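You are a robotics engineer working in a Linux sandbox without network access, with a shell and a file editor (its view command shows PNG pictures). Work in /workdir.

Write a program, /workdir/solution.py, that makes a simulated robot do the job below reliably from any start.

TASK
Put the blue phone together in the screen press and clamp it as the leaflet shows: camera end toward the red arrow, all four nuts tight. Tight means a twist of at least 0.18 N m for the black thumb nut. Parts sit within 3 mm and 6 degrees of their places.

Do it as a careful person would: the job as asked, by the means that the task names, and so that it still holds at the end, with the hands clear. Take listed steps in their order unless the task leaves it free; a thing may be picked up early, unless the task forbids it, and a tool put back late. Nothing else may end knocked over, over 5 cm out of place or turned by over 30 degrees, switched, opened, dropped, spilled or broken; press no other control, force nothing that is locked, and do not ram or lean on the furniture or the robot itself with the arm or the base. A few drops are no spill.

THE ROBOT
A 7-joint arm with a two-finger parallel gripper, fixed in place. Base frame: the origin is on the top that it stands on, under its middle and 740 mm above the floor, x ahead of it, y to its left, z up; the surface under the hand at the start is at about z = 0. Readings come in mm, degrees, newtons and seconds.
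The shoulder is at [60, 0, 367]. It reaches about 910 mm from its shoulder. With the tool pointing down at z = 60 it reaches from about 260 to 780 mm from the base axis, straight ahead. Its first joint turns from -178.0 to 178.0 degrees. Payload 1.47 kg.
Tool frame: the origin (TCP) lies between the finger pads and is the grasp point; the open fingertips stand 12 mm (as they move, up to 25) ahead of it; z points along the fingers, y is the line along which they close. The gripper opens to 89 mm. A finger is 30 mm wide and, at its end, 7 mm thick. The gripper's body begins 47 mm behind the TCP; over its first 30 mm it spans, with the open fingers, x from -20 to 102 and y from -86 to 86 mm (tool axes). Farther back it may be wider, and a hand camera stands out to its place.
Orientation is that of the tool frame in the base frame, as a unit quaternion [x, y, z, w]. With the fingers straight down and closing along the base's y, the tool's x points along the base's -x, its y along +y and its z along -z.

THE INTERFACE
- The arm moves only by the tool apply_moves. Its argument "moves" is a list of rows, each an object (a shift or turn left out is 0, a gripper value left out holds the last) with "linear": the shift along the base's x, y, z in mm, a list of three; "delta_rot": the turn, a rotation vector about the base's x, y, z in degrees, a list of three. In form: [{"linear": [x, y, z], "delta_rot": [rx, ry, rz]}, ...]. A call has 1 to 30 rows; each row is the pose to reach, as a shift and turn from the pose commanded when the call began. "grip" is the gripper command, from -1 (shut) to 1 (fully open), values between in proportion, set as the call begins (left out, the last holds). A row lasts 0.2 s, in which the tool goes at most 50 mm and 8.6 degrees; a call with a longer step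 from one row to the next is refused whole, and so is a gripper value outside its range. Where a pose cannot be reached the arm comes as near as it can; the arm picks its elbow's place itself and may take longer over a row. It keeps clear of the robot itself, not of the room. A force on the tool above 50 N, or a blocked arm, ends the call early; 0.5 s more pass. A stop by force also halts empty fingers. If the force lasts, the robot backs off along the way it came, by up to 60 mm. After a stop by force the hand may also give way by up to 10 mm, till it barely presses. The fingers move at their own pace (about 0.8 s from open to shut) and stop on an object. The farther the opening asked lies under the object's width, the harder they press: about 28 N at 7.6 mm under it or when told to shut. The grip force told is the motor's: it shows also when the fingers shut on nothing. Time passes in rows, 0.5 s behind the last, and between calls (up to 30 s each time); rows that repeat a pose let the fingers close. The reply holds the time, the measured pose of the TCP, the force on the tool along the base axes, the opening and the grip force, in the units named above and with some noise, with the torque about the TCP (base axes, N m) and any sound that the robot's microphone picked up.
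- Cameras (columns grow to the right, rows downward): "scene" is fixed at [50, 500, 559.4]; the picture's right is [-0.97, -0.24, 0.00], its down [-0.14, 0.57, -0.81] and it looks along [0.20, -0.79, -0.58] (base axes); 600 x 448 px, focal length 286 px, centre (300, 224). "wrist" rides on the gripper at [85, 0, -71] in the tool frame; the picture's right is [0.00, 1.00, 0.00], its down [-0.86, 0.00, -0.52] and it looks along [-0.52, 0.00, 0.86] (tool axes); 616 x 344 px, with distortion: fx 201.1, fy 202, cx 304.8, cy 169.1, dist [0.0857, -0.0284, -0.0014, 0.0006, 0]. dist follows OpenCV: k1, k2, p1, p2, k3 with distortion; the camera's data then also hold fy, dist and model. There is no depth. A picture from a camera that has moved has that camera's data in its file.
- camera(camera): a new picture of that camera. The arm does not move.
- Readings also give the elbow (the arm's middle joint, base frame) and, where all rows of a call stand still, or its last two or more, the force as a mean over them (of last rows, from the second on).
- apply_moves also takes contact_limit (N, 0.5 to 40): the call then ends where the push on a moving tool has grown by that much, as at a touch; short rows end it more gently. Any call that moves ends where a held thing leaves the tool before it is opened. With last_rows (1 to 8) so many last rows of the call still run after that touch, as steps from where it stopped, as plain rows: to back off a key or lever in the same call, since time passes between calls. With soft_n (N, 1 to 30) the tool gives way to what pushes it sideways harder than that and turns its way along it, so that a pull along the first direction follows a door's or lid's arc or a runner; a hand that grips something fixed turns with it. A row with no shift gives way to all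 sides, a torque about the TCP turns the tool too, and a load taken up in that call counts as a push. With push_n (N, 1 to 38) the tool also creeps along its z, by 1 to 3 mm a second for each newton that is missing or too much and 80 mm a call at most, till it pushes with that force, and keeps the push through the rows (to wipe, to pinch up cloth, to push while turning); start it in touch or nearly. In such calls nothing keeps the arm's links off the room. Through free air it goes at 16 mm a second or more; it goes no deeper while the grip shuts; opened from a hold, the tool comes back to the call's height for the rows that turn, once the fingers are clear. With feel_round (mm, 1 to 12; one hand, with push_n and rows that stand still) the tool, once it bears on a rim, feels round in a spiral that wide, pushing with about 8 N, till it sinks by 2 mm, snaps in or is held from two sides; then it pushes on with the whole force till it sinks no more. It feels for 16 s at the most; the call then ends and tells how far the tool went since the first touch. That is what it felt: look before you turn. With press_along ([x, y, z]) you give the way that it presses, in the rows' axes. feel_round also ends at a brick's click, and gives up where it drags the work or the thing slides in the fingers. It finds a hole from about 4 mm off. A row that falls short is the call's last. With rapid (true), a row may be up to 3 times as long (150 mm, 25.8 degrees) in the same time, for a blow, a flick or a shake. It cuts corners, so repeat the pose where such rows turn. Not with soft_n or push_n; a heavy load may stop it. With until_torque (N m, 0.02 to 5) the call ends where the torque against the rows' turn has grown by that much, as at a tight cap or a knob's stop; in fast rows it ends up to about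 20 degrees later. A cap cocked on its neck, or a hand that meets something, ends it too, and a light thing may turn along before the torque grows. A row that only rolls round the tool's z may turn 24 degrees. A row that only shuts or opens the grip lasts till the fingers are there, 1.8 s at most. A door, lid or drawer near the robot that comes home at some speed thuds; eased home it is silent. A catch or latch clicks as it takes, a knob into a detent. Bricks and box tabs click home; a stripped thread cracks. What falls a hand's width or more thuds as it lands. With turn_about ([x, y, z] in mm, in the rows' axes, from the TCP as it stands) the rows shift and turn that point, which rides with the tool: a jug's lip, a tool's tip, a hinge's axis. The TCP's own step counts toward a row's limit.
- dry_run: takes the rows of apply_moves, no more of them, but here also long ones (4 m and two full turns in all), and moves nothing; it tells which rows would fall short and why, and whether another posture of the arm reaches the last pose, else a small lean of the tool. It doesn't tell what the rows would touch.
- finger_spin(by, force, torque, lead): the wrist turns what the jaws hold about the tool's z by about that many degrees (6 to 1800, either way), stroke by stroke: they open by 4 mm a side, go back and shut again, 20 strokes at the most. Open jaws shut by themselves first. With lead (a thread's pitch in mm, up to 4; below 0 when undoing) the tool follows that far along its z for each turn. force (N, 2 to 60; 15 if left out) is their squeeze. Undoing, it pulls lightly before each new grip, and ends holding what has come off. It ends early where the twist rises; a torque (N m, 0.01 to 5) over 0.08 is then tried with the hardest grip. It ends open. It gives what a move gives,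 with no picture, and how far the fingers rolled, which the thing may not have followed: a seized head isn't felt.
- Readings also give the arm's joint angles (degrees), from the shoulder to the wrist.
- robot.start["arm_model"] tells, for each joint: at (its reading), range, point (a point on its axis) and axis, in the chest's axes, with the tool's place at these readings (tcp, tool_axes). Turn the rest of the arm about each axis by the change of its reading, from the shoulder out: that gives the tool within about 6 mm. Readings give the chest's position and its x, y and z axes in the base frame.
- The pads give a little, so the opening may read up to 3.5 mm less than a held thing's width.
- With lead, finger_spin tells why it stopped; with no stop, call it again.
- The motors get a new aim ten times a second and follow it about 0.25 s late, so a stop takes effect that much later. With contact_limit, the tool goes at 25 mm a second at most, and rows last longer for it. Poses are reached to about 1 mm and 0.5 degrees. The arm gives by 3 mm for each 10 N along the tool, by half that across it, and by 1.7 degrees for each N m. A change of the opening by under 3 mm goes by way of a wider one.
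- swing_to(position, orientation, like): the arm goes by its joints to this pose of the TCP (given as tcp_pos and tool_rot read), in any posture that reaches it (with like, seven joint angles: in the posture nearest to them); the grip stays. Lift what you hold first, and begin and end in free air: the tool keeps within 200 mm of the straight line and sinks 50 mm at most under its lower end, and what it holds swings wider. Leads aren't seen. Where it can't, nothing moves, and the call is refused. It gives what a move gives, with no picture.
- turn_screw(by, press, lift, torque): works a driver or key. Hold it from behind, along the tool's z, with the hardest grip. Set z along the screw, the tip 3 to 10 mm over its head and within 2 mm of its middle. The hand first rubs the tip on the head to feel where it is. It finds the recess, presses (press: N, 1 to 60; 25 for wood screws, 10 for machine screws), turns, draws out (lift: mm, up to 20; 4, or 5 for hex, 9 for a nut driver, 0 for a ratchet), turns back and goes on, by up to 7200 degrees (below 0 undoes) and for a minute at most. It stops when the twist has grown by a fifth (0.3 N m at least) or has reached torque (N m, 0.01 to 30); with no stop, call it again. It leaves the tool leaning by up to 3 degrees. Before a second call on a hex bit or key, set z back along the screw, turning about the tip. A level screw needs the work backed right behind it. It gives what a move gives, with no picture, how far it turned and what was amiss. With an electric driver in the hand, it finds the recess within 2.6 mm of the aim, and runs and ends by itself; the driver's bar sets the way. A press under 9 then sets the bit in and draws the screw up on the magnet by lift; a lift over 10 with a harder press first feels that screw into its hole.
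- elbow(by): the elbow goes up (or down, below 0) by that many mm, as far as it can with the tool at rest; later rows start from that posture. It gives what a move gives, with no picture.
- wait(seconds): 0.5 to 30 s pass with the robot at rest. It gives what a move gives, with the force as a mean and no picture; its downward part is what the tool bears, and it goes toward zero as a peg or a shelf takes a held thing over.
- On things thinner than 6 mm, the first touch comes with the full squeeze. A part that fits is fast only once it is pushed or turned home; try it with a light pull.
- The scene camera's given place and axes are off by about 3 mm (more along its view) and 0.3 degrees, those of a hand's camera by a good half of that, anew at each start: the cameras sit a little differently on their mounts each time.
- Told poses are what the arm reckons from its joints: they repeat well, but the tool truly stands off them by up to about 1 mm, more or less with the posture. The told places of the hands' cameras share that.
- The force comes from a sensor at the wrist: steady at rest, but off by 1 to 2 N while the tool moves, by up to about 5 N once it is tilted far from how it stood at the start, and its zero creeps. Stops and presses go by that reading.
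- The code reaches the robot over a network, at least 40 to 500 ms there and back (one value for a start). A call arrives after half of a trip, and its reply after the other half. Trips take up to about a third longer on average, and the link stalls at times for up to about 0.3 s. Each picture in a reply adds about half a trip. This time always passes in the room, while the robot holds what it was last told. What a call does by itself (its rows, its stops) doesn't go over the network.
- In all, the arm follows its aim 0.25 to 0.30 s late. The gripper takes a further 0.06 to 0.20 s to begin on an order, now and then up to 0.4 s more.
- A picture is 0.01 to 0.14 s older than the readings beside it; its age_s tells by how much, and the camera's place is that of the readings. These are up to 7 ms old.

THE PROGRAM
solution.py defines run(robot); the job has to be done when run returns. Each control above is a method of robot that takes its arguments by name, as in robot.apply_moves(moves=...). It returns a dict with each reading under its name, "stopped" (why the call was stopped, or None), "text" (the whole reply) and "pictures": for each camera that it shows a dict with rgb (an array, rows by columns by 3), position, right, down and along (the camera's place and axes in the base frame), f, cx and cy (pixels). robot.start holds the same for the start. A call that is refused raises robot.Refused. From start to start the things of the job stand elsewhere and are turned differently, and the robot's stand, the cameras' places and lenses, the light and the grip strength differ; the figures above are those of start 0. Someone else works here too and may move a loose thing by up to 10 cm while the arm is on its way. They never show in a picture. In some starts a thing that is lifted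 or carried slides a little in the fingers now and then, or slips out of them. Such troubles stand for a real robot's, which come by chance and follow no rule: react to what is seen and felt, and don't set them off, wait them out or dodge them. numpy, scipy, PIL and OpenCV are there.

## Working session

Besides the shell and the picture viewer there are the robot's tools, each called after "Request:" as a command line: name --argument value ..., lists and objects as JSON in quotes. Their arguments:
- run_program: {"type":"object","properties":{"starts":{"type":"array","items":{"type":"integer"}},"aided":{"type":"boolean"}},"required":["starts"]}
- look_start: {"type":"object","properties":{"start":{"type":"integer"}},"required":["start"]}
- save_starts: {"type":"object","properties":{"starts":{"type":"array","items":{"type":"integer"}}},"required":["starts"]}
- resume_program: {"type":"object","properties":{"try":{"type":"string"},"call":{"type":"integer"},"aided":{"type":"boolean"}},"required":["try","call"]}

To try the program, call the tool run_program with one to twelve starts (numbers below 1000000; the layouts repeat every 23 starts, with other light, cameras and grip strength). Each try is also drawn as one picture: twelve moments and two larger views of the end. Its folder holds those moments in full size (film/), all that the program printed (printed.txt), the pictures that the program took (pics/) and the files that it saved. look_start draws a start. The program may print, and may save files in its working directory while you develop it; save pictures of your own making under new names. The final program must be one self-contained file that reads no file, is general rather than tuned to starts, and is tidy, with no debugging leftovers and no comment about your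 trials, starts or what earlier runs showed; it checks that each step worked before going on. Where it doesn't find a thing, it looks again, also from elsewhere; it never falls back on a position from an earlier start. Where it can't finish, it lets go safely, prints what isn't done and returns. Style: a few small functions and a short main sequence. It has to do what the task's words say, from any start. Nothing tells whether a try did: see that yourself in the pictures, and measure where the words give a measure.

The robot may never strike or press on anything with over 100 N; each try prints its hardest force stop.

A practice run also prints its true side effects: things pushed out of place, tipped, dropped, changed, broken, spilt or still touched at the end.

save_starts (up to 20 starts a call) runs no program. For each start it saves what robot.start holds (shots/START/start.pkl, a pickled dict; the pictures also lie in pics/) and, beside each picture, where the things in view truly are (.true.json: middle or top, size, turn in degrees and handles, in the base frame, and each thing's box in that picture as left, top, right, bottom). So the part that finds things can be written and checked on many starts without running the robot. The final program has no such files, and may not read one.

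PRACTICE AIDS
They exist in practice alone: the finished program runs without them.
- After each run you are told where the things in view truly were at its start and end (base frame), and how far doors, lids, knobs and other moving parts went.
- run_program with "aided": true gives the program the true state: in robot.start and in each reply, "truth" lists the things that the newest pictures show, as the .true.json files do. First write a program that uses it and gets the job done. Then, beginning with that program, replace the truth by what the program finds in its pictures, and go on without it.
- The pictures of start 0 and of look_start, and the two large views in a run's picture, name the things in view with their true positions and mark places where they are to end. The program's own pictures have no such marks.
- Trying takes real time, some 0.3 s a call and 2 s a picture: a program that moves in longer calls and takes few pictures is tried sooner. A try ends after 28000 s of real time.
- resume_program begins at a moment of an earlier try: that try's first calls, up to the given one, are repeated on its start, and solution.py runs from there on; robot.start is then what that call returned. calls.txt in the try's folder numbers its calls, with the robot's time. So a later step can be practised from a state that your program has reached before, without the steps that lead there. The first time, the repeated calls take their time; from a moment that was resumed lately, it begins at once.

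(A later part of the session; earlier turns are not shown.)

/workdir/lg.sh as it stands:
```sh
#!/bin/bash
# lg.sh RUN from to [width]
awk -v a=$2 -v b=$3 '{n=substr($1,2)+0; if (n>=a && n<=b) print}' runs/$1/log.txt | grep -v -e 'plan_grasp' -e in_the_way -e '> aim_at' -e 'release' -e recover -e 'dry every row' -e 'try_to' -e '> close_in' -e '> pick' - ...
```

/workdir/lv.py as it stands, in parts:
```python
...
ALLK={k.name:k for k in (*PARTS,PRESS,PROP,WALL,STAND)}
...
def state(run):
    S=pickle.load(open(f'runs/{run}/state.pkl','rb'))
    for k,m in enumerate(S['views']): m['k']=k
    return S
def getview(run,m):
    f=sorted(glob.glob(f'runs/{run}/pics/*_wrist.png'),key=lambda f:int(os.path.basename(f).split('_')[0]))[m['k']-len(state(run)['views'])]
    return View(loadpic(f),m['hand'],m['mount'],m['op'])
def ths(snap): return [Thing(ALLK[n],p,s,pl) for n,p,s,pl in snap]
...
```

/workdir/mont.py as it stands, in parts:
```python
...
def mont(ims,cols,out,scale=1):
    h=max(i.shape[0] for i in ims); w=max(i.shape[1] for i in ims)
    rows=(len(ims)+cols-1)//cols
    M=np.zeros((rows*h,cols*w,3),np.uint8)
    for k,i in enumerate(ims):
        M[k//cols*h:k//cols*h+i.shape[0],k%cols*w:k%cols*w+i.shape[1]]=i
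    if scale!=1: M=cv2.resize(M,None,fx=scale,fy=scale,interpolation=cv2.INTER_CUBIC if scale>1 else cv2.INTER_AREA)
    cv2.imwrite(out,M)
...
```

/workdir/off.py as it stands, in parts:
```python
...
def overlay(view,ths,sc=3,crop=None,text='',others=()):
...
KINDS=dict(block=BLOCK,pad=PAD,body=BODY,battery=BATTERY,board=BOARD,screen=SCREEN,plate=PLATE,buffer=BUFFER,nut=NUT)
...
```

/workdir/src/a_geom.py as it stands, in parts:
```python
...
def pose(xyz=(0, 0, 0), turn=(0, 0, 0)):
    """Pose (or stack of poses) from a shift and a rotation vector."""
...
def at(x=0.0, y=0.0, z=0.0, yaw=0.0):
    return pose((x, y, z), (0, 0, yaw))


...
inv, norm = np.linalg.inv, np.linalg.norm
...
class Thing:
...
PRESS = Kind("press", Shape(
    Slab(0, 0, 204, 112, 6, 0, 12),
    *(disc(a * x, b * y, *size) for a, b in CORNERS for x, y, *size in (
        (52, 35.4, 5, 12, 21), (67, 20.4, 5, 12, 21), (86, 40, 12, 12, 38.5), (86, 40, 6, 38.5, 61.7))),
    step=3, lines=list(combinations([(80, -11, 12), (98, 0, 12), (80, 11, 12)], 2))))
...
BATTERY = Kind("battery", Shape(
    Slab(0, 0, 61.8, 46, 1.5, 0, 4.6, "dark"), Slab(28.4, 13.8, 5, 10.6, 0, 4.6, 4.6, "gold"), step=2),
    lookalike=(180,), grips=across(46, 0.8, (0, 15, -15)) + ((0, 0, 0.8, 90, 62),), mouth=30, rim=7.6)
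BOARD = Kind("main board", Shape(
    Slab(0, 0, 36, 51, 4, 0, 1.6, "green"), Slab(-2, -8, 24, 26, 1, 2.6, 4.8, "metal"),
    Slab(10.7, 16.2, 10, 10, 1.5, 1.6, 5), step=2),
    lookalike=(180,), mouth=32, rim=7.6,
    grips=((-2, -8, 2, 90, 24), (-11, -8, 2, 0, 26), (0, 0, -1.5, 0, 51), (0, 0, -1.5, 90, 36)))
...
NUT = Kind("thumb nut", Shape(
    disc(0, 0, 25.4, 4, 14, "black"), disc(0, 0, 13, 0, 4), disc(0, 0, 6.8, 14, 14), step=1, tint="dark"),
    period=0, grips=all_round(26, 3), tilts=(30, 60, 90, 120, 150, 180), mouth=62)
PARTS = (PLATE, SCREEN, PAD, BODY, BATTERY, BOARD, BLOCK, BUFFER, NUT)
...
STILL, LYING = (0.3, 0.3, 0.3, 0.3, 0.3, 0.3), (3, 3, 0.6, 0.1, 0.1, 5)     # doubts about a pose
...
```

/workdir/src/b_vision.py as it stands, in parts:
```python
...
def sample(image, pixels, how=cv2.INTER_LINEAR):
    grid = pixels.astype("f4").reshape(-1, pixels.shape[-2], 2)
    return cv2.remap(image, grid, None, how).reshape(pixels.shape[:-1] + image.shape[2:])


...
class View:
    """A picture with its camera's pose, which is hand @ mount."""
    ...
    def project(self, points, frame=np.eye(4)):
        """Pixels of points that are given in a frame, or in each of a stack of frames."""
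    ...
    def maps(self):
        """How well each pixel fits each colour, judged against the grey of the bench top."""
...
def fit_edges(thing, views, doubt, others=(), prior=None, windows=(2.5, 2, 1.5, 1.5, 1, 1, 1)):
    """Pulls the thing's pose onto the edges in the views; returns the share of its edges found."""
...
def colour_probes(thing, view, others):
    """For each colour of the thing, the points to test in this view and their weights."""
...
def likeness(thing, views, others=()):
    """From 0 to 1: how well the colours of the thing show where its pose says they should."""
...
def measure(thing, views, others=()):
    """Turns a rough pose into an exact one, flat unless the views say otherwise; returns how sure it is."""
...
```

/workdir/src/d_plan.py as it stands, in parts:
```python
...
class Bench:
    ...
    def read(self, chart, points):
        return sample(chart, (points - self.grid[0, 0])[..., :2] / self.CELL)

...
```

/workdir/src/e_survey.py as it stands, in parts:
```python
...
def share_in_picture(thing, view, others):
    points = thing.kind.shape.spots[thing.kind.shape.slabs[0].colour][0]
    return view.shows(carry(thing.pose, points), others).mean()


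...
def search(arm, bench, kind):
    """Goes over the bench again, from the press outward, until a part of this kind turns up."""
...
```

```bash
cd /workdir && sed -n 484,530p runs/023_start3/log.txt | cut -c1-260; grep -n "look" runs/023_start3/log.txt | sed -n 12,45p | cut -c1-80
```

```text
[334] > search_near   phone body [ 232.1 -155.    -0. ] 
[335]    dry would fall short: row 12, 13, 14, 15, 16, 17, 18, 19, 20, 21, 22, 23, 24 (row 12: joint 7 at its end (1 is at the shoulder); short by 13.0 mm and 129.0 degrees; another posture of the arm reaches the 
[336]    dry would fall short: row 12, 13, 14, 15, 16, 17, 18, 19, 20, 21, 22, 23, 24 (row 12: joint 7 at its end (1 is at the shoulder); short by 15.0 mm and 130.0 degrees; another posture of the arm reaches the 
[337]    dry would fall short: row 12, 13, 14, 15, 16, 17, 18, 19, 20, 21, 22, 23, 24 (row 12: joint 7 at its end (1 is at the shoulder); short by 14.0 mm and 129.0 degrees; another posture of the arm reaches the 
[338]    dry would fall short: row 13, 14, 15, 16, 17, 18, 19, 20, 21, 22, 23, 24 (row 13: joint 7 at its end (1 is at the shoulder); short by 15.0 mm and 129.0 degrees; another posture of the arm reaches the last
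[339]    dry would fall short: row 13, 14, 15, 16, 17, 18, 19, 20, 21, 22, 23, 24 (row 13: joint 7 at its end (1 is at the shoulder); short by 15.0 mm and 128.0 degrees; another posture of the arm reaches the last
[340]    dry would fall short: row 13, 14, 15, 16, 17, 18, 19, 20, 21, 22, 23, 24 (row 13: joint 7 at its end (1 is at the shoulder); short by 15.0 mm and 129.0 degrees; another posture of the arm reaches the last
[341]    dry would fall short: row 15 (row 15: joint 7 at its end (1 is at the shoulder); short by 32.0 mm and 192.0 degrees; another posture of the arm reaches the last pose)
[342]    dry would fall short: row 15 (row 15: joint 7 at its end (1 is at the shoulder); short by 31.0 mm and 191.0 degrees; another posture of the arm reaches the last pose)
[343]    dry would fall short: row 15 (row 15: joint 7 at its end (1 is at the shoulder); short by 32.0 mm and 192.0 degrees; another posture of the arm reaches the last pose)
[344]    dry would fall short: row 15 (row 15: joint 7 at its end (1 is at the shoulder); short by 31.0 mm and 191.0 degrees; another posture of the arm reaches the last pose)
[345]    dry would fall short: row 15 (row 15: joint 2, 7 at its end (1 is at the shoulder); short by 31.0 mm and 189.0 degrees; another posture of the arm reaches the last pose)
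[346]    dry would fall short: row 15 (row 15: joint 7 at its end (1 is at the shoulder); short by 31.0 mm and 190.0 degrees; another posture of the arm reaches the last pose)
[347]    dry would fall short: row 13, 14, 15, 16, 17, 18, 19, 20, 21, 22, 23 (row 13: joint 7 at its end (1 is at the shoulder); short by 15.0 mm and 132.0 degrees; another posture of the arm reaches the last pos
[348]    dry would fall short: row 13, 14, 15, 16, 17, 18, 19, 20, 21, 22, 23 (row 13: joint 7 at its end (1 is at the shoulder); short by 16.0 mm and 131.0 degrees; another posture of the arm reaches the last pos
[349]    dry would fall short: row 13, 14, 15, 16, 17, 18, 19, 20, 21, 22, 23 (row 13: joint 7 at its end (1 is at the shoulder); short by 15.0 mm and 133.0 degrees; another posture of the arm reaches the last pos
[350]    dry would fall short: row 15 (row 15: joint 7 at its end (1 is at the shoulder); short by 31.0 mm and 190.0 degrees; another posture of the arm reaches the last pose)
[351]    dry would fall short: row 15 (row 15: joint 7 at its end (1 is at the shoulder); short by 32.0 mm and 190.0 degrees; another posture of the arm reaches the last pose)
[352]    dry would fall short: row 15 (row 15: joint 7 at its end (1 is at the shoulder); short by 31.0 mm and 190.0 degrees; another posture of the arm reaches the last pose)
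[353]    dry would fall short: row 14 (row 14: joint 2, 7 at its end (1 is at the shoulder); short by 31.0 mm and 199.0 degrees; another posture of the arm reaches the last pose)
[354]    dry would fall short: row 14 (row 14: joint 2, 7 at its end (1 is at the shoulder); short by 31.0 mm and 196.0 degrees; another posture of the arm reaches the last pose)
[355]    dry would fall short: row 15 (row 15: joint 2, 7 at its end (1 is at the shoulder); short by 31.0 mm and 199.0 degrees; another posture of the arm reaches the last pose)
[356]    dry would fall short: row 13, 14, 15, 16, 17, 18, 19 (row 13: joint 7 at its end (1 is at the shoulder); short by 24.0 mm and 165.0 degrees; another posture of the arm reaches the last pose)
[357]    dry would fall short: row 13, 14, 15, 16, 17, 18, 19 (row 13: joint 7 at its end (1 is at the shoulder); short by 24.0 mm and 165.0 degrees; another posture of the arm reaches the last pose)
[358]    dry would fall short: row 14, 15, 16, 17, 18, 19, 20 (row 14: joint 7 at its end (1 is at the shoulder); short by 24.0 mm and 165.0 degrees; another posture of the arm reaches the last pose)
[359]    dry would fall short: row 13, 14, 15, 16, 17, 18, 19, 20, 21, 22, 23, 24 (row 13: joint 7 at its end (1 is at the shoulder); short by 17.0 mm and 138.0 degrees; another posture of the arm reaches the last
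[360]    dry would fall short: row 13, 14, 15, 16, 17, 18, 19, 20, 21, 22, 23, 24 (row 13: joint 7 at its end (1 is at the shoulder); short by 17.0 mm and 137.0 degrees; another posture of the arm reaches the last
[361]    dry would fall short: row 13, 14, 15, 16, 17, 18, 19, 20, 21, 22, 23, 24 (row 13: joint 7 at its end (1 is at the shoulder); short by 18.0 mm and 138.0 degrees; another posture of the arm reaches the last
[362]    dry would fall short: row 12, 13, 14, 15, 16, 17, 18, 19, 20, 21, 22, 23 (row 12: joint 7 at its end (1 is at the shoulder); short by 13.0 mm and 122.0 degrees; another posture of the arm reaches the last
[363]    dry would fall short: row 12, 13, 14, 15, 16, 17, 18, 19, 20, 21, 22, 23 (row 12: joint 7 at its end (1 is at the shoulder); short by 14.0 mm and 122.0 degrees; another posture of the arm reaches the last
[364]    dry would fall short: row 12, 13, 14, 15, 16, 17, 18, 19, 20, 21, 22, 23 (row 12: joint 2, 7 at its end (1 is at the shoulder); short by 14.0 mm and 121.0 degrees; another posture of the arm reaches the l
[365]    dry would fall short: row 14, 15, 16, 17, 18, 19, 20 (row 14: joint 7 at its end (1 is at the shoulder); short by 28.0 mm and 182.0 degrees; another posture of the arm reaches the last pose)
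[366]    dry would fall short: row 14, 15, 16, 17, 18, 19, 20 (row 14: joint 7 at its end (1 is at the shoulder); short by 28.0 mm and 181.0 degrees; another posture of the arm reaches the last pose)
[367]    dry would fall short: row 14, 15, 16, 17, 18, 19, 20 (row 14: joint 2, 7 at its end (1 is at the shoulder); short by 28.0 mm and 180.0 degrees; another posture of the arm reaches the last pose)
[368]    dry would fall short: row 12, 13, 14, 15, 16, 17, 18, 19, 20, 21, 22, 23, 24, 25 (row 12: joint 7 at its end (1 is at the shoulder); short by 17.0 mm and 133.0 degrees; another posture of the arm reaches 
[369]    dry would fall short: row 12, 13, 14, 15, 16, 17, 18, 19, 20, 21, 22, 23, 24, 25 (row 12: joint 7 at its end (1 is at the shoulder); short by 17.0 mm and 132.0 degrees; another posture of the arm reaches 
[370]    dry would fall short: row 12, 13, 14, 15, 16, 17, 18, 19, 20, 21, 22, 23, 24, 25 (row 12: joint 7 at its end (1 is at the shoulder); short by 17.0 mm and 133.0 degrees; another posture of the arm reaches 
[371]    dry would fall short: row 13, 14, 15, 16, 17, 18, 19, 20, 21, 22 (row 13: joint 7 at its end (1 is at the shoulder); short by 17.0 mm and 137.0 degrees; another posture of the arm reaches the last pose)
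[372]    dry would fall short: row 13, 14, 15, 16, 17, 18, 19, 20, 21, 22 (row 13: joint 2, 7 at its end (1 is at the shoulder); short by 17.0 mm and 137.0 degrees; another posture of the arm reaches the last pose
[373]    dry would fall short: row 12, 13, 14, 15, 16, 17, 18, 19, 20, 21 (row 12: joint 1, 2, 7 at its end (1 is at the shoulder); short by 18.0 mm and 135.0 degrees; another posture of the arm reaches the last p
[374]    dry would fall short: row 14, 15, 16, 17, 18, 19, 20, 21, 22 (row 14: joint 7 at its end (1 is at the shoulder); short by 22.0 mm and 152.0 degrees; another posture of the arm reaches the last pose)
[375]    dry would fall short: row 14, 15, 16, 17, 18, 19, 20, 21, 22 (row 14: joint 2, 7 at its end (1 is at the shoulder); short by 21.0 mm and 151.0 degrees; another posture of the arm reaches the last pose)
[376]    dry would fall short: row 14, 15, 16, 17, 18, 19, 20, 21, 22 (row 14: joint 2, 7 at its end (1 is at the shoulder); short by 23.0 mm and 152.0 degrees; another posture of the arm reaches the last pose)
[377]    dry would fall short: row 13, 14, 15, 16, 17, 18, 19, 20, 21, 22 (row 13: joint 2, 7 at its end (1 is at the shoulder); short by 20.0 mm and 143.0 degrees; another posture of the arm reaches the last pose
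[378]    dry would fall short: row 13, 14, 15, 16, 17, 18, 19, 20, 21, 22 (row 13: joint 2, 7 at its end (1 is at the shoulder); short by 20.0 mm and 141.0 degrees; another posture of the arm reaches the last pose
[379]    dry would fall short: row 13, 14, 15, 16, 17, 18, 19, 20, 21, 22 (row 13: joint 2, 7 at its end (1 is at the shoulder); short by 19.0 mm and 143.0 degrees; another posture of the arm reaches the last pose
[380]    dry would fall short: row 13, 14, 15, 16, 17, 18, 19, 20, 21, 22, 23, 24, 25, 26 (row 13: joint 7 at its end (1 is at the shoulder); short by 22.0 mm and 147.0 degrees; another posture of the arm reaches 
35:[40]    look (226.2,76.1,178.9 y27.2 t162.4)
37:[43]    look (277.6,213.6,231.1 y41.0 t162.9)
39:[46]    look (276.6,100.1,280.8 y34.7 t159.0)
43:[49]    look (-63.6,459.6,279.6 y18.3 t162.4)
45:[52]    look (77.3,453.8,279.8 y1.9 t162.1)
47:[55]    look (228.0,461.5,279.6 y-24.1 t163.3)
49:[58]    look (384.9,468.1,279.5 y-31.9 t162.8)
51:[61]    look (541.8,467.9,279.1 y-45.1 t164.3)
53:[64]    look (550.9,281.3,279.6 y-60.4 t164.0)
55:[67]    look (403.8,294.4,279.7 y-53.7 t162.3)
57:[70]    look (242.7,332.7,276.4 y-34.7 t159.0)
59:[73]    look (124.6,317.5,277.6 y42.1 t164.0)
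61:[76]    look (-89.5,308.7,278.5 y71.5 t160.6)
64:[80]    look (310.3,149.9,269.9 y1.6 t164.3)
66:[83]    look (414.1,143.9,278.7 y-72.9 t159.8)
68:[86]    look (549.9,128.7,279.4 y-76.5 t163.5)
70:[89]    look (539.4,-21.1,280.0 y-92.3 t164.0)
72:[92]    look (430.1,-21.0,276.1 y-114.1 t157.8)
75:[96]    look (266.8,33.2,274.3 y-168.6 t160.7)
78:[100]    look (-93.4,-214.7,276.1 y71.2 t158.9)
83:[106]    look (78.7,-241.4,265.3 y125.7 t143.0)
85:[109]    look (318.3,-163.4,265.3 y177.9 t160.4)
87:[112]    look (406.6,-175.6,278.9 y-121.1 t161.8)
89:[115]    look (547.7,-166.6,279.3 y-107.5 t163.8)
102:[118]    look (159.8,464.7,152.7 y-7.6 t164.0)
114:[123]    look (245.3,444.5,137.6 y-103.1 t149.0)
127:[130]    look (268.2,-1.9,133.1 y-179.7 t149.2)
148:[136]    look (268.0,-2.1,149.1 y179.8 t148.9)
151:[140]    look (283.7,88.7,165.0 y-162.0 t162.6)
164:[144]    look (384.5,450.5,153.0 y-73.7 t161.7)
181:[150]    look (357.0,549.9,138.7 y14.9 t149.1)
194:[157]    look (212.6,291.2,133.9 y0.1 t149.2)
212:[162]    look (213.0,290.8,150.6 y0.1 t149.2)
215:[166]    look (224.6,206.7,165.2 y33.3 t163.0)
```

View /workdir/runs/023_start3/film.png

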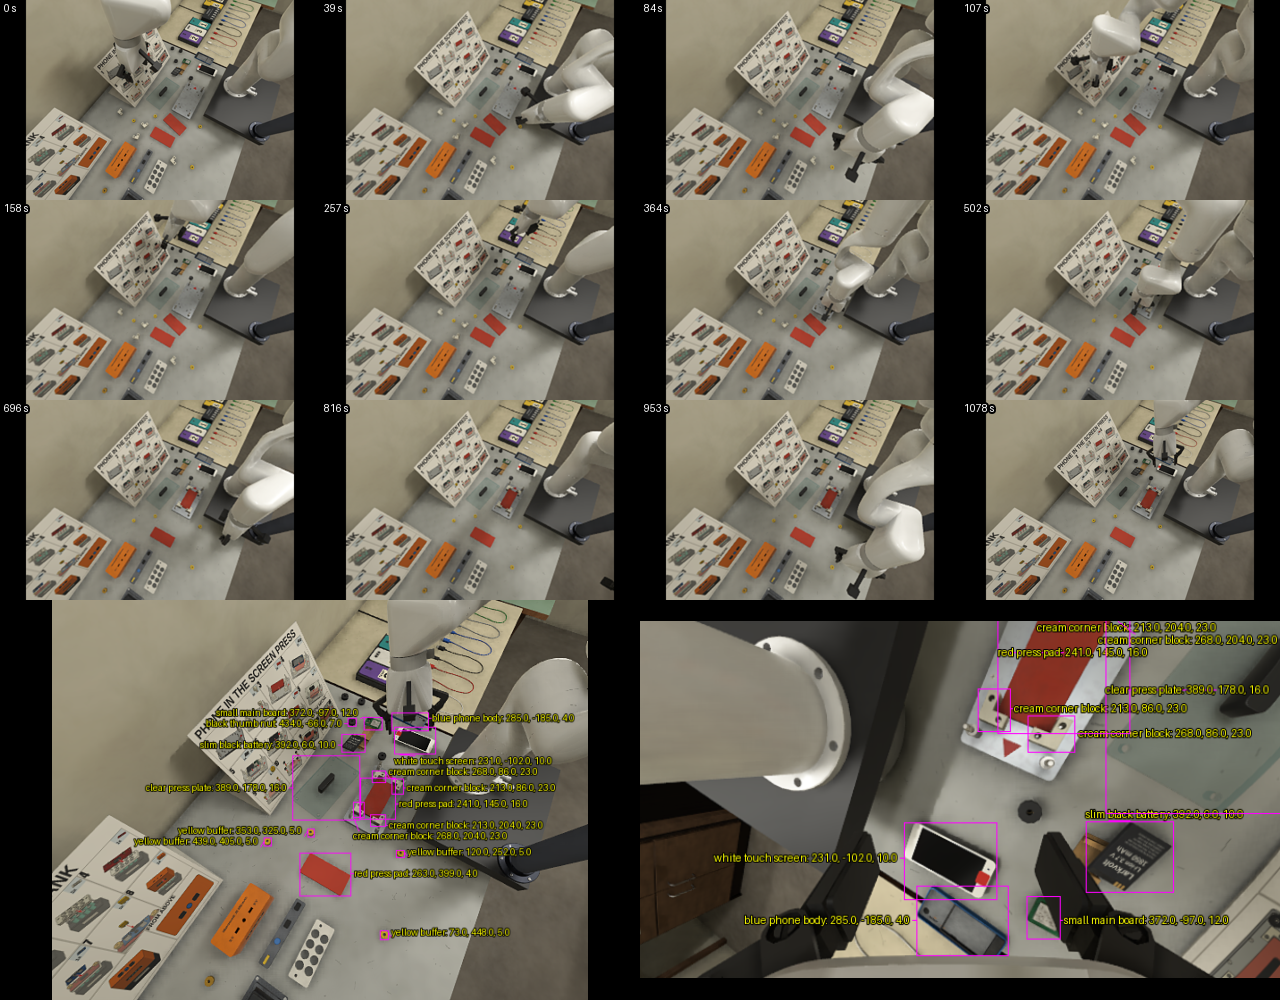

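```bash
cd /workdir && sed -n 431,484p runs/023_start3/log.txt | cut -c1-200 | grep -v "dry would" ; sed -n 439,484p runs/023_start3/log.txt | grep -c "dry would"; sed -n 603,640p runs/023_start3/log.txt | cut -c1-200; SC=1.3 W=after python3 lv.py 023_start3 109 112
```

```text
[280] > search_near   phone body [ 83.2 309.5   0. ] 
[282]     apply_moves 25 {} 645.3 [132.2, 345.8, 159.1] F [0.4, -0.8, 0.4] op 88.8 0.1 j57 12 -10 el 664.0 
[283]    look (144.1,411.9,249.3 y-9.9 t162.0)
[285]     apply_moves 14 {} 650.5 [13.6, 291.3, 160.8] F [0.3, -0.6, 0.3] op 88.8 0.0 j57 28 -64 el 662.9 
[286]    look (-32.5,345.9,247.6 y46.2 t158.9)
[288]     apply_moves 12 {} 655.4 [29.8, 344.0, 158.6] F [0.3, -0.7, 0.9] op 88.8 0.0 j57 16 -6 el 664.1 
[289]    look (30.5,410.3,249.4 y0.4 t162.5)
[289] < search_near None cpu 2.1
[289] > search_near   phone body [-59.1 133.   -0. ] 
[291]     apply_moves 17 {} 665.2 [34.9, 259.4, 161.7] F [0.1, -0.7, 0.3] op 88.8 0.1 j57 19 -100 el 659.0 
[292]    look (-35.4,268.2,249.0 y85.0 t159.6)
[331]     apply_moves 23 {} 754.6 [-270.0, 370.4, 260.3] F [0.1, -0.2, 0.0] op 88.8 0.0 j57 -12 -119 el 604.2 
[332]     apply_moves 7 {'contact_limit': 6} 760.4 [-247.8, 337.0, 146.2] F [0.1, -0.4, 0.1] op 88.8 0.2 j57 -17 -116 el 592.1 
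[333]     elbow 0 {'by': 200} 761.7 [-248.1, 337.1, 146.9] F [0.1, -0.4, 0.2] op 88.8 0.0 j57 -17 -116 el 592.8 
[334]    look (-276.9,275.8,236.6 y172.5 t159.2)
[334] < search_near None cpu 46.3
[334] > search_near   phone body [ 232.1 -155.    -0. ] 
37
[455]     elbow 0 {'by': 200} 842.6 [84.1, -236.3, 160.8] F [0.3, -0.3, 0.3] op 88.8 0.1 j57 9 -73 el 655.0 
[456]    look (143.6,-281.2,245.0 y-116.1 t156.2)
[458]     apply_moves 13 {} 847.3 [317.4, -137.9, 165.0] F [0.2, -0.3, 0.0] op 88.8 0.1 j57 15 4 el 653.9 
[459]    look (382.0,-182.1,245.7 y-129.2 t154.4)
[459] < search_near None cpu 10.8
[459] > search_near   phone body [554.5 149.3  -0. ] 
[461]     apply_moves 19 {} 855.1 [501.1, 232.1, 156.3] F [0.3, -0.5, 0.6] op 88.8 0.0 j57 -50 39 el 620.1 
[462]     elbow 0 {'by': 200} 857.7 [500.9, 231.7, 156.4] F [0.0, -0.3, 0.3] op 88.8 0.0 j57 -22 19 el 635.1 
[463]    look (557.2,260.9,249.2 y-63.7 t164.3)
[465]     apply_moves 9 {} 861.8 [392.6, 78.0, 159.4] F [0.2, 0.0, 0.5] op 88.8 0.2 j57 17 -17 el 664.0 
[466]    look (455.8,99.6,249.8 y-71.8 t162.2)
[468]     apply_moves 6 {} 865.5 [401.3, 182.2, 158.1] F [0.3, 0.0, 0.3] op 88.8 0.1 j57 4 0 el 661.0 
[469]    look (460.5,209.1,249.8 y-64.5 t163.3)
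[469] < search_near None cpu 2.0
[469] > search_near   phone body [231.6 462.6   0. ] 
[471]     apply_moves 14 {} 871.4 [262.3, 501.6, 158.0] F [0.2, -0.3, 0.5] op 88.8 0.1 j57 -29 17 el 612.0 
[472]     elbow 0 {'by': 200} 872.7 [262.1, 501.1, 157.9] F [0.3, -0.4, 0.6] op 88.8 0.1 j57 -21 10 el 616.9 
[473]    look (284.2,563.0,249.1 y-18.2 t162.8)
[475]     apply_moves 9 {} 876.9 [112.1, 392.4, 158.2] F [0.2, -0.3, 0.2] op 88.8 0.0 j57 9 -11 el 659.9 
[476]    look (118.6,457.8,249.4 y-4.0 t162.8)
[478]     apply_moves 10 {} 881.3 [261.1, 314.4, 158.2] F [0.3, -0.2, 0.2] op 88.8 0.0 j57 10 -7 el 662.1 
[479]    look (296.2,370.6,249.0 y-32.5 t162.5)
[479] < search_near None cpu 1.3
[479] > search_near   phone body [ -65.  -156.2   -0. ] 
[480]    dry would fall short: row 14, 15, 16, 17, 18, 19 (row 14: joint 2, 7 at its end (1 is at the shoulder); short by 13.0 mm and 76.0 degrees; another posture of the arm reaches the last pose)
[481]    dry would fall short: row 14, 15, 16, 17, 18, 19 (row 14: joint 2, 7 at its end (1 is at the shoulder); short by 13.0 mm and 75.0 degrees; another posture of the arm reaches the last pose)
[482]    dry would fall short: row 14, 15, 16, 17, 18, 19 (row 14: joint 2, 7 at its end (1 is at the shoulder); short by 13.0 mm and 74.0 degrees; another posture of the arm reaches the last pose)
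[484]     apply_moves 30 {} 892.8 [148.1, -292.6, 159.8] F [0.3, -0.3, 0.5] op 88.8 0.2 j57 0 -26 el 661.0 
[485]     apply_moves 15 {} 896.7 [-144.5, -180.9, 159.9] F [0.5, -0.4, 0.2] op 88.8 0.0 j57 -15 -29 el 645.9 
[486]     elbow 0 {'by': 200} 898.0 [-144.5, -181.2, 159.9] F [0.0, -0.7, 0.0] op 88.8 0.1 j57 -6 -35 el 650.9 
[487]    look (-173.1,-247.8,245.8 y163.8 t158.1)
[489]     apply_moves 17 {} 903.4 [-54.2, -176.3, 145.4] F [-0.1, -0.3, 0.2] op 88.8 0.0 j57 -5 -100 el 652.1 
[490]     elbow 0 {'by': 200} 904.8 [-54.2, -176.2, 145.3] F [-0.1, -0.3, 0.6] op 88.8 0.1 j57 3 -106 el 658.0 
[491]    look (-8.1,-222.7,236.7 y-118.2 t160.8)
[493]     apply_moves 16 {} 910.0 [-203.5, -87.5, 159.4] F [-0.1, -0.3, 0.4] op 88.8 0.0 j57 1 -82 el 657.9 
[494]    look (-213.5,-157.7,246.7 y-178.4 t158.8)
[494] < search_near None cpu 1.8
[494] > search_near   phone body [552.4 447.1   0. ] 
```

View /workdir/tmp/a.png

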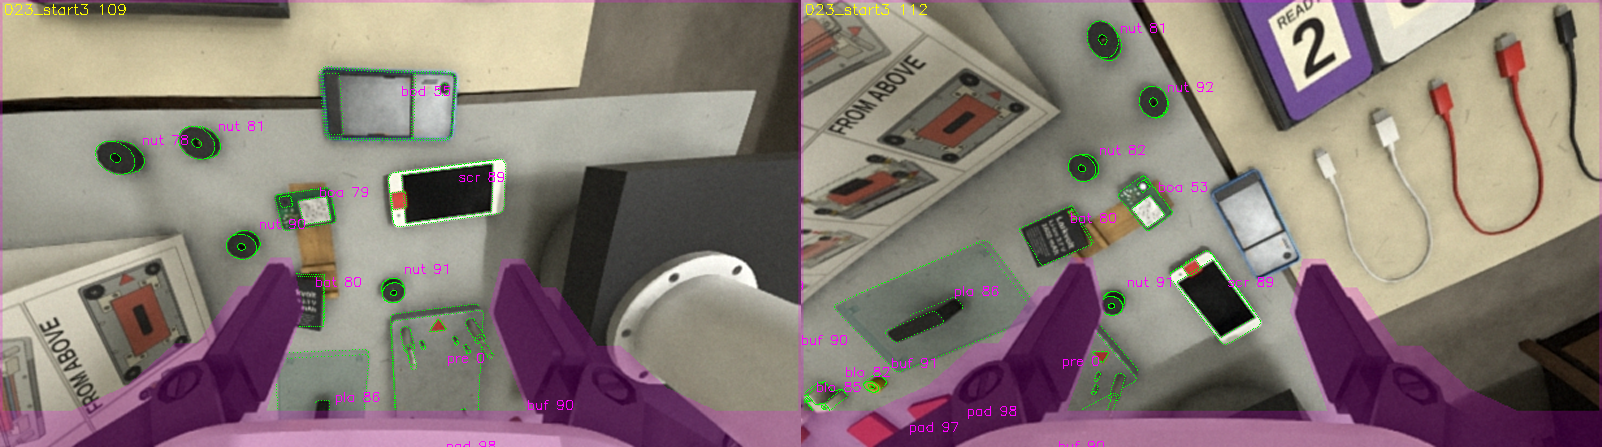

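```bash
cd /workdir && cat > t22.py <<'EOF'
from lv import *
run=sys.argv[1];p=np.array(eval(sys.argv[2]),float)
for m in state(run)['views']:
    v=View.__new__(View)
    e=(m['hand']@m['mount'])[:3,3]
    if norm(e[:2]-p[:2])<220:
        print(m['n'],e.round(0),[(t.kind.name,t.pose[:3,3].round(0).tolist(),round(t.sureness,2)) for t in ths(m['after']) if norm(t.pose[:2,3]-p[:2])<40])
EOF
python3 t22.py 023_start14 419,146,0; grep -n "Setback\|Lost" runs/023_start14/log.txt | cut -c1-150; ./lg.sh 023_start14 130 145 | cut -c1-220
```

```text
33 [408.   1. 182.] []
47 [409.  -1. 232.] []
58 [321. 262. 278.] []
61 [413. 363. 280.] []
64 [550. 244. 279.] [('corner block', [419.0, 146.0, 0.0], np.float64(0.58))]
67 [435. 136. 281.] []
70 [349.  19. 278.] []
91 [531.  18. 280.] []
129 [416. 280. 153.] []
135 [334. 260. 135.] []
150 [329. 316. 152.] []
177 [375. 209. 154.] []
182 [448. 166. 134.] []
190 [298.   2. 130.] []
195 [298.   3. 147.] []
199 [364. -54. 165.] []
262 [520.  -8. 250.] []
265 [333. -53. 250.] []
271 [388. 137. 215.] []
274 [303.  91. 213.] []
277 [381.  11. 216.] []
280 [346.  63. 161.] []
283 [250. 100. 160.] []
292 [307. 109. 161.] []
324 [506. 199. 250.] []
327 [315. 212. 249.] []
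330 [435.  27. 250.] []
333 [427. -29. 166.] []
336 [331.  35. 166.] []
346 [483. 139. 166.] []
353 [385. 202. 165.] []
359 [393. 103. 163.] []
399 [256.  62. 244.] []
425 [518. 171. 250.] []
431 [558.  64. 250.] []
437 [531. 203. 186.] []
440 [538.  83. 185.] []
444 [527. 250. 204.] []
447 [437. 214. 180.] []
450 [540. 146. 180.] []
481 [289. 243. 248.] []
484 [297.  69. 246.] []
500 [229. 158. 186.] []
138:[141] ! insert Setback('the corner block does not get to its place as it is held')
289:[207] ! close_in Setback('the corner block has moved')
308:[216] ! close_in Setback('the corner block has moved')
[130] mv 3 {'grip': -0.1} 317.8 [355.6,255.4,64.9] F [-0.5,-0.1,-0.7] op 40.0 0.1 j57 -25 43 
[132] mv 28 {} 325.1 [415.8,282.2,80.9] F [-0.5,0.0,-0.8] op 40.0 0.1 j57 -44 -124 
[133] mv 1 {'cl': 6} 326.9 [415.7,281.7,65.4] F [-0.4,-0.2,-1.2] op 40.0 0.1 j57 -47 -122 
[134] elbow 0 {'by': 200} 328.5 [415.5,281.7,65.2] F [-0.7,0.0,-0.7] op 40.0 0.1 j57 -30 -134 
[135] look (333.9,260.2,134.6 y105.1 t149.0)
[135] < close_in {hand=(415.0,280.7,30.4 y-164.6 t180.0) width=28 opening=40 direct=True cost=3.54} block(417.0,281.3,-0.3 y-164.6 t0.0)s0.64
[136] mv 12 {'cl': 4} 333.4 [415.3,281.6,30.7] F [-0.6,0.0,-0.7] op 40.0 0.1 j57 -35 -130 
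[137] mv 3 {'grip': -0.6} 335.5 [415.2,281.3,30.7] F [-0.6,0.0,-0.5] op 28.0 25.4 j57 -35 -131 
[138] mv 3 {'cl': 12} 337.2 [415.6,281.0,43.9] F [-0.9,0.0,-1.1] op 28.0 25.4 j57 -33 -132 
[138] < pick None block(417.2,281.3,12.9 y-164.7 t0.4)s0.64
[139] dry would fall short: row 13,14,15,16,17,18,19 (row 13: joint 7 at its end (1 is at the shoulder); short by 10.0 mm and 145.0 degrees; another posture of the arm reaches the last pose)
[140] dry would fall short: row 13,14,15,16,17,18,19 (row 13: joint 7 at its end (1 is at the shoulder); short by 8.0 mm and 144.0 degrees; another posture of the arm reaches the last pose)
[141] dry would fall short: row 14,15,16,17,18,19,20 (row 14: joint 7 at its end (1 is at the shoulder); short by 11.0 mm and 146.0 degrees; another posture of the arm reaches the last pose)
[141] ! insert Setback('the corner block does not get to its place as it is held')
[141] > put_aside 
[143] mv 15 {} 345.1 [339.2,300.8,53.1] F [-0.4,0.0,-1.0] op 28.0 25.4 j57 -19 -70 
[144] mv 11 {'cl': 3} 348.5 [339.8,300.9,30.7] F [-0.8,0.0,-0.3] op 28.0 25.1 j57 -21 -68 row 11: touch
[145] mv 3 {'grip': -0.1} 350.8 [339.9,301.0,30.7] F [-0.6,0.0,-0.8] op 39.5 0.0 j57 -21 -68 
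```

```bash
cd /workdir && SC=1.25 W=after C=2 python3 lv.py 023_start14 64 67 177 271
```

```text
(no output)
```

View /workdir/tmp/a.png

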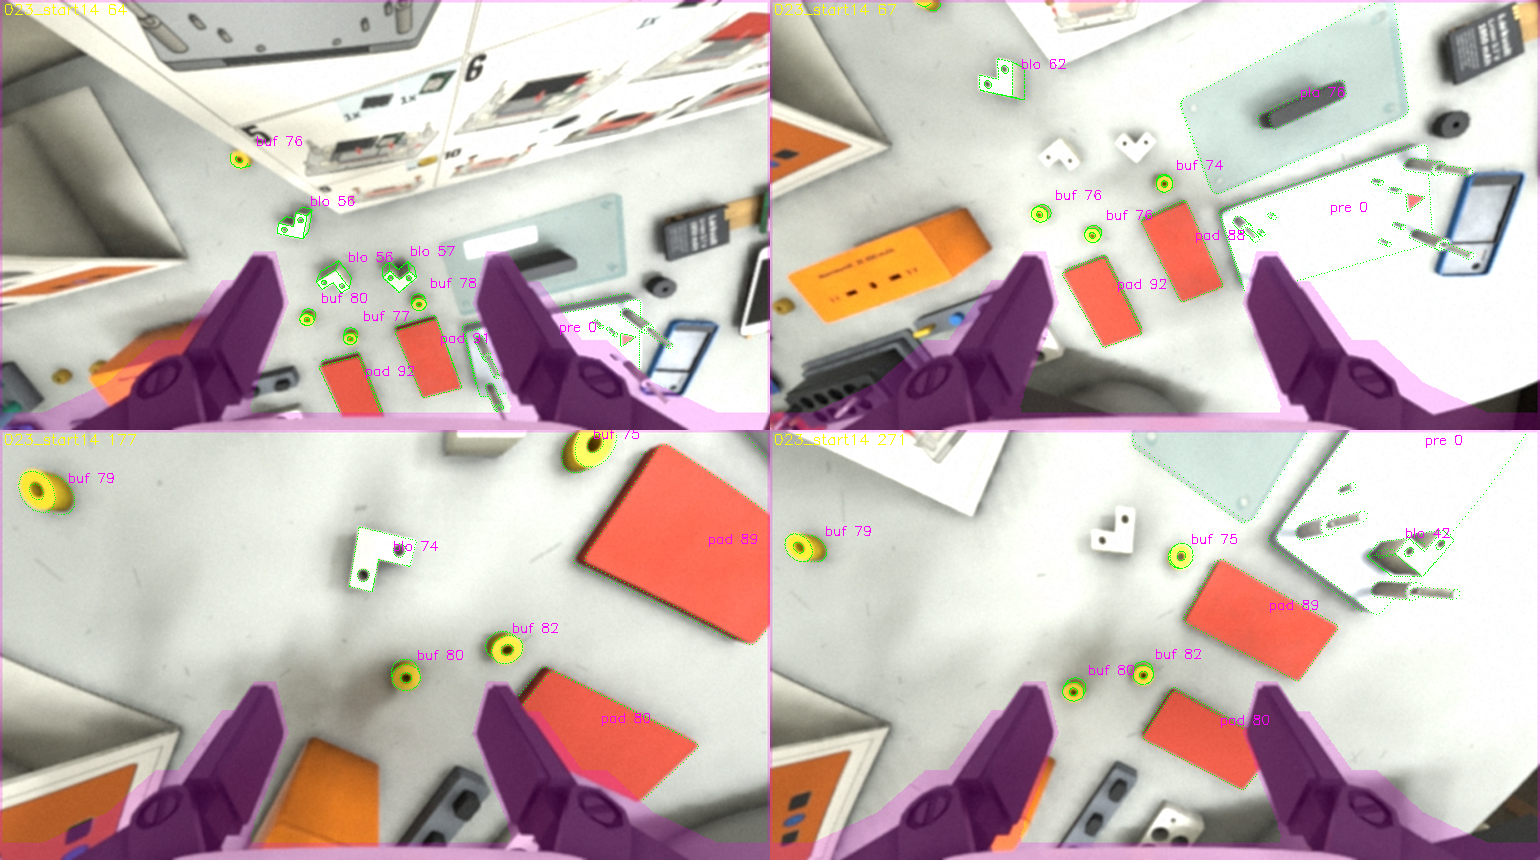

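```bash
cd /workdir && nproc; ls shots | tr '\n' ' '; echo; cat off.py | head -60; for r in runs/*; do if [ -f $r/state.pkl ] && grep -q "< survey" $r/log.txt; then echo -n "$(basename $r) "; fi; done
```

```text
2
0 1 10 11 12 13 14 15 16 17 18 19 2 20 21 22 23 24 25 26 27 3 4 46 47 5 6 7 8 9 
from dev import *
import time
for f in sorted(glob.glob('src/[a-y]_*.py')): exec(compile(open(f).read(),f,'exec'))
def twist(T): return between(np.eye(4),T)
_d=pickle.load(open('shots/0/start.pkl','rb'))
M0=np.eye(4);M0[:3,:3]=np.array([[0,1,0],[-.8558,0,-.5173],[-.5173,0,.8558]]).T;M0[:3,3]=[85.2,0,-70.8]
def mkview(f,op=89,corr=np.zeros(6)):
    p=loadpic(f);return View(p,camera_pose(p)@inv(M0),nudge(M0,corr),op)
def overlay(view,ths,sc=3,crop=None,text='',others=()):
    im=view.rgb[:,:,::-1].copy();im[view.clear==0]=im[view.clear==0]*.8+[50,0,50]
    im=cv2.resize(im.clip(0,255).astype('u1'),None,fx=sc,fy=sc,interpolation=cv2.INTER_CUBIC)
    for t in ths:
        for u in view.project(carry(t.pose,seen_edges(t,view,others)[0])): cv2.circle(im,tuple(int(round(x)) for x in (u+.5)*sc-.5),1 if sc>2 else 0,(0,255,0),-1)
    if crop:
        c=(view.project(carry(ths[0].pose,[0,0,5]))*sc).astype(int)
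        im=cv2.getRectSubPix(im,(crop,crop),(float(c[0]),float(c[1])))
    cv2.putText(im,text,(3,14),0,.5,(0,255,255),1)
    return im
KINDS=dict(block=BLOCK,pad=PAD,body=BODY,battery=BATTERY,board=BOARD,screen=SCREEN,plate=PLATE,buffer=BUFFER,nut=NUT)
def wrap(a): return (a+180)%360-180
012_start0 012_start11 012_start5 013_start0 013_start11 013_start3 014_start3 014_start7 017_start1 017_start11 017_start3 017_start7 019_start1 019_start2 020_start0 020_start11 020_start2 020_start3 020_start5 020_start7 022_start11 022_start2 022_start5 022_start7 023_start13 023_start14 023_start15 023_start16 023_start17 023_start3 023_start6 023_start9 
```

```bash
cd /workdir && cat > bench1.py <<'EOF'
"""collects (run, view index, kind, fitted pose) for true flat things in survey views"""
from lv import *
import re
runs=sys.argv[2:]
out=[]
for run in runs:
    s=open(f'runs/{run}/log.txt').read();a=int(re.search(r'\[(\d+)\] > survey',s)[1]);b=int(re.search(r'\[(\d+)\] < survey',s)[1])
    ms=[m for m in state(run)['views'] if a<m['n']<=b]
    truth={}
    for m in ms:
        for t in m['truth'] or []:
            if 'centre' in t: truth[(t['name'],tuple(np.round(np.array(t['centre'])/3)))]=t
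    alls=[t for m in state(run)['views'] for t in ths(m['after']) if t.kind in PARTS]
    for t in truth.values():
        k=[k for k in PARTS if k.name in t['name'] and not(k is NUT and 'black' not in t['name']) and not (k is BATTERY and 'slim' not in t['name']) and not (k is BOARD and 'small' not in t['name'])]
        if not k: continue
        k=k[0];c=np.array(t['centre'])
        mine=[x for x in alls if x.kind is k and norm(x.pose[:2,3]-c[:2])<4]
        P=max(mine,key=sureness_of).pose if mine else at(c[0],c[1],t['foot_top_z'][0],t['yaw'])
        for m in ms:
            e=(m['hand']@m['mount'])[:3,3]
            if abs(e[:2]-c[:2]).max()<150: out.append((run,m['k'],k.name,P,bool(mine)))
    print(run,len(truth),len(out),flush=True)
pickle.dump(out,open(sys.argv[1],'wb'))
EOF
python3 bench1.py tmp/b1.pkl 019_start1 020_start0 020_start11 020_start2 020_start3 020_start5 020_start7 023_start13 023_start14 023_start15 023_start16 023_start17 023_start3 023_start6 023_start9
cat > bench2.py <<'EOF'
from lv import *
rows=pickle.load(open('tmp/b1.pkl','rb'));kinds=[KINDS[k].name for k in sys.argv[1:]]
res={};last=None
for run,k,name,P,mine in sorted((r for r in rows if r[2] in kinds),key=lambda r:r[:2]):
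    m=state(run)['views'][k]
    if last!=(run,k): v=getview(run,m);last=(run,k)
    T=ths(m['after']);t=Thing(ALLK[name],P);scr=[x for x in T if x.kind not in PARTS and x.kind is not PRESS]
    if share_in_picture(t,v,scr)<.93: continue
    others=[x for x in T if x.kind is not t.kind]
    e=fit_edges(t,[v],np.array(LYING)/2,others)
    d={'edge':e}
    for c,p,w in colour_probes(t,v,others): d[c]=float(sample(v.maps[c],v.project(p,t.pose))@w)
    d['S']=np.sqrt(e*likeness(t,[v],others))
    res.setdefault((name,run),[]).append(d)
for (name,run),L in sorted(res.items()):
    print(name[-6:],run[1:].replace('_start','s').ljust(6),str(len(L)).rjust(2),' '.join('%s %.2f/%.2f'%(c,min(d[c] for d in L if c in d),np.median([d[c] for d in L if c in d])) for c in L[0]))
EOF
time python3 bench2.py block body battery board screen plate nut buffer pad > tmp/b2.txt; grep -e block -e body tmp/b2.txt
```

```text
019_start1 18 65
020_start0 16 122
020_start11 17 179
020_start2 16 235
020_start3 16 291
020_start5 19 363
020_start7 23 423
023_start13 19 489
023_start14 22 561
023_start15 16 619
023_start16 19 682
023_start17 19 749
023_start3 16 805
023_start6 19 880
023_start9 18 941
 block 19s1   12 edge 0.75/0.81 pale 0.70/0.83 hole 0.71/0.73 S 0.75/0.79
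 block 20s0    7 edge 0.77/0.84 pale 0.78/0.85 hole 0.76/0.78 S 0.79/0.83
 block 20s11  12 edge 0.70/0.85 pale 0.78/0.83 hole 0.76/0.80 S 0.76/0.84
 block 20s2   11 edge 0.73/0.82 pale 0.75/0.85 hole 0.71/0.76 S 0.76/0.82
 block 20s3    9 edge 0.72/0.80 pale 0.79/0.85 hole 0.75/0.80 S 0.76/0.81
 block 20s5   12 edge 0.69/0.81 pale 0.35/0.80 hole 0.59/0.74 S 0.63/0.77
 block 20s7    9 edge 0.79/0.86 pale 0.75/0.80 hole 0.70/0.77 S 0.77/0.82
 block 23s13  11 edge 0.77/0.87 pale 0.71/0.83 hole 0.67/0.74 S 0.76/0.81
 block 23s14  13 edge 0.39/0.59 pale 0.00/0.35 hole 0.14/0.43 S 0.30/0.43
 block 23s15  13 edge 0.73/0.88 pale 0.81/0.85 hole 0.75/0.79 S 0.77/0.84
 block 23s16  13 edge 0.69/0.79 pale 0.55/0.77 hole 0.68/0.72 S 0.67/0.77
 block 23s17  12 edge 0.73/0.84 pale 0.70/0.78 hole 0.71/0.77 S 0.78/0.81
 block 23s3    9 edge 0.79/0.83 pale 0.73/0.86 hole 0.75/0.79 S 0.78/0.83
 block 23s6   12 edge 0.75/0.87 pale 0.51/0.80 hole 0.74/0.81 S 0.77/0.84
 block 23s9    8 edge 0.75/0.87 pale 0.82/0.86 hole 0.70/0.77 S 0.79/0.83
e body 19s1    4 edge 0.51/0.57 blue 0.32/0.50 dark 0.73/0.77 S 0.55/0.57
e body 20s0    3 edge 0.55/0.57 blue 0.55/0.66 dark 0.64/0.82 S 0.63/0.64
e body 20s11   3 edge 0.59/0.61 blue 0.59/0.66 dark 0.50/0.76 S 0.57/0.66
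e body 20s2    3 edge 0.55/0.57 blue 0.37/0.52 dark 0.24/0.37 S 0.41/0.50
e body 20s3    2 edge 0.60/0.63 blue 0.50/0.55 dark 0.18/0.28 S 0.42/0.49
e body 20s5    3 edge 0.47/0.49 blue 0.34/0.50 dark 0.55/0.68 S 0.50/0.53
e body 20s7    3 edge 0.60/0.63 blue 0.63/0.64 dark 0.44/0.76 S 0.59/0.66
e body 23s13   2 edge 0.54/0.57 blue 0.57/0.60 dark 0.59/0.75 S 0.57/0.61
e body 23s14   3 edge 0.48/0.49 blue 0.34/0.39 dark 0.63/0.64 S 0.49/0.52
e body 23s15   3 edge 0.61/0.63 blue 0.54/0.58 dark 0.60/0.73 S 0.61/0.65
e body 23s16   3 edge 0.48/0.64 blue 0.55/0.56 dark 0.71/0.72 S 0.57/0.63
e body 23s17   2 edge 0.57/0.59 blue 0.51/0.53 dark 0.78/0.85 S 0.62/0.63
e body 23s3    2 edge 0.54/0.56 blue 0.53/0.54 dark 0.25/0.48 S 0.46/0.52
e body 23s6    4 edge 0.54/0.64 blue 0.58/0.61 dark 0.58/0.73 S 0.60/0.64
e body 23s9    2 edge 0.53/0.57 blue 0.57/0.57 dark 0.69/0.79 S 0.58/0.62
real	0m35.234s
user	0m29.345s
sys	0m0.861s
```

```bash
cd /workdir && grep -v -e block -e body tmp/b2.txt | awk '{split($NF,a,"/"); if (a[1]<0.68) print}'; cat > t23.py <<'EOF'
from off import *
for s in sorted(map(int,os.listdir('shots'))):
    f=glob.glob(f'shots/{s}/pics/*wrist.png')[0];im=cv2.imread(f).astype('f4');g=im.mean(2)
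    lap=np.hypot(cv2.Sobel(g,-1,1,0),cv2.Sobel(g,-1,0,1));g2=cv2.GaussianBlur(g,(0,0),1.5);l2=np.hypot(cv2.Sobel(g2,-1,1,0),cv2.Sobel(g2,-1,0,1))
    print(s,'p80 %d sat %.2f sharp %.2f noise %.1f'%(np.percentile(g,80),(g>248).mean(),np.percentile(lap,99.5)/np.percentile(l2,99.5),np.median(abs(g-cv2.blur(g,(3,3)))[g>100])*1.5),end=' | ' if s%2==0 else '\n')
EOF
python3 t23.py
```

```text
attery 20s11   3 edge 0.86/0.94 dark 0.53/0.68 gold 0.00/0.55 S 0.33/0.76
attery 20s3    4 edge 0.40/0.54 dark 0.40/0.58 gold 0.51/0.57 S 0.46/0.53
attery 20s7    3 edge 0.92/0.95 dark 0.39/0.54 gold -0.17/0.49 S 0.32/0.71
attery 23s14   3 edge 0.53/0.79 dark 0.51/0.54 gold 0.43/0.48 S 0.52/0.63
attery 23s15   3 edge 0.82/0.86 dark 0.51/0.53 gold 0.41/0.47 S 0.63/0.70
attery 23s3    4 edge 0.46/0.57 dark 0.32/0.58 gold 0.54/0.65 S 0.44/0.59
attery 23s6    3 edge 0.91/0.93 dark 0.62/0.70 gold -0.00/0.58 S 0.36/0.76
 board 20s0    4 edge 0.77/0.84 green 0.31/0.67 metal 0.30/0.72 S 0.49/0.77
 board 20s11   4 edge 0.87/0.89 green 0.30/0.66 metal 0.32/0.59 S 0.53/0.74
 board 20s3    2 edge 0.74/0.77 green 0.40/0.43 metal 0.36/0.41 S 0.55/0.57
 board 23s13   3 edge 0.77/0.85 green 0.19/0.61 metal 0.24/0.73 S 0.40/0.75
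 board 23s14   3 edge 0.72/0.77 green 0.40/0.60 metal 0.47/0.67 S 0.56/0.72
 board 23s17   3 edge 0.56/0.80 green 0.62/0.65 metal 0.65/0.75 S 0.62/0.72
 board 23s3    3 edge 0.51/0.74 green 0.42/0.48 metal 0.36/0.47 S 0.49/0.54
mb nut 19s1    8 edge 0.62/0.69 black 0.61/0.74 S 0.62/0.75
mb nut 23s14  12 edge 0.48/0.68 black 0.64/0.76 S 0.64/0.71
screen 23s14   3 edge 0.41/0.60 pale 0.04/0.49 dark 0.35/0.75 red 0.51/0.70 S 0.37/0.65
0 p80 189 sat 0.00 sharp 1.95 noise 1.3 | 1 p80 191 sat 0.00 sharp 1.92 noise 2.4
2 p80 180 sat 0.00 sharp 1.87 noise 1.2 | 3 p80 152 sat 0.00 sharp 1.94 noise 2.1
4 p80 186 sat 0.01 sharp 2.56 noise 1.7 | 5 p80 155 sat 0.00 sharp 1.73 noise 1.2
6 p80 178 sat 0.00 sharp 2.06 noise 0.9 | 7 p80 193 sat 0.00 sharp 2.10 noise 2.0
8 p80 151 sat 0.00 sharp 2.00 noise 1.1 | 9 p80 175 sat 0.00 sharp 2.14 noise 2.2
10 p80 213 sat 0.04 sharp 2.26 noise 1.0 | 11 p80 174 sat 0.00 sharp 2.22 noise 1.1
12 p80 164 sat 0.00 sharp 2.05 noise 1.3 | 13 p80 161 sat 0.00 sharp 1.91 noise 0.8
14 p80 244 sat 0.16 sharp 1.64 noise 1.4 | 15 p80 223 sat 0.01 sharp 2.11 noise 2.0
16 p80 211 sat 0.01 sharp 1.83 noise 1.2 | 17 p80 197 sat 0.01 sharp 2.16 noise 1.0
18 p80 144 sat 0.00 sharp 1.86 noise 1.3 | 19 p80 158 sat 0.02 sharp 1.89 noise 2.3
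20 p80 167 sat 0.00 sharp 1.99 noise 0.9 | 21 p80 188 sat 0.00 sharp 2.27 noise 1.2
22 p80 197 sat 0.00 sharp 1.90 noise 1.5 | 23 p80 198 sat 0.00 sharp 2.20 noise 2.1
24 p80 178 sat 0.00 sharp 2.00 noise 1.3 | 25 p80 152 sat 0.00 sharp 2.10 noise 2.4
26 p80 158 sat 0.00 sharp 2.15 noise 1.3 | 27 p80 198 sat 0.00 sharp 2.04 noise 1.6
46 p80 175 sat 0.00 sharp 2.01 noise 1.8 | 47 p80 165 sat 0.00 sharp 1.82 noise 1.7
```

```bash
cd /workdir && cat > bench3.py <<'EOF'
from lv import *
rows=pickle.load(open('tmp/b1.pkl','rb'));lim=float(sys.argv[1]);kinds=[KINDS[k].name for k in sys.argv[2:]]
ims=[];last=None
for run,k,name,P,mine in sorted((r for r in rows if r[2] in kinds),key=lambda r:r[:2]):
    m=state(run)['views'][k]
    if last!=(run,k): v=getview(run,m);last=(run,k)
    T=ths(m['after']);t=Thing(ALLK[name],P);scr=[x for x in T if x.kind not in PARTS and x.kind is not PRESS]
    if share_in_picture(t,v,scr)<.93: continue
    others=[x for x in T if x.kind is not t.kind]
    s=measure(t,[v],others)
    if s<lim: ims.append(overlay(v,[t],sc=2,crop=220,text=f"{run[1:].replace('_start','s')}:{m['n']} {s:.2f}",others=others))
print(len(ims));mont(ims[:21],7,'tmp/a.png')
EOF
time python3 bench3.py 0.56 battery board body
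```

```text
19
real	0m21.801s
user	0m42.327s
sys	0m0.234s
```

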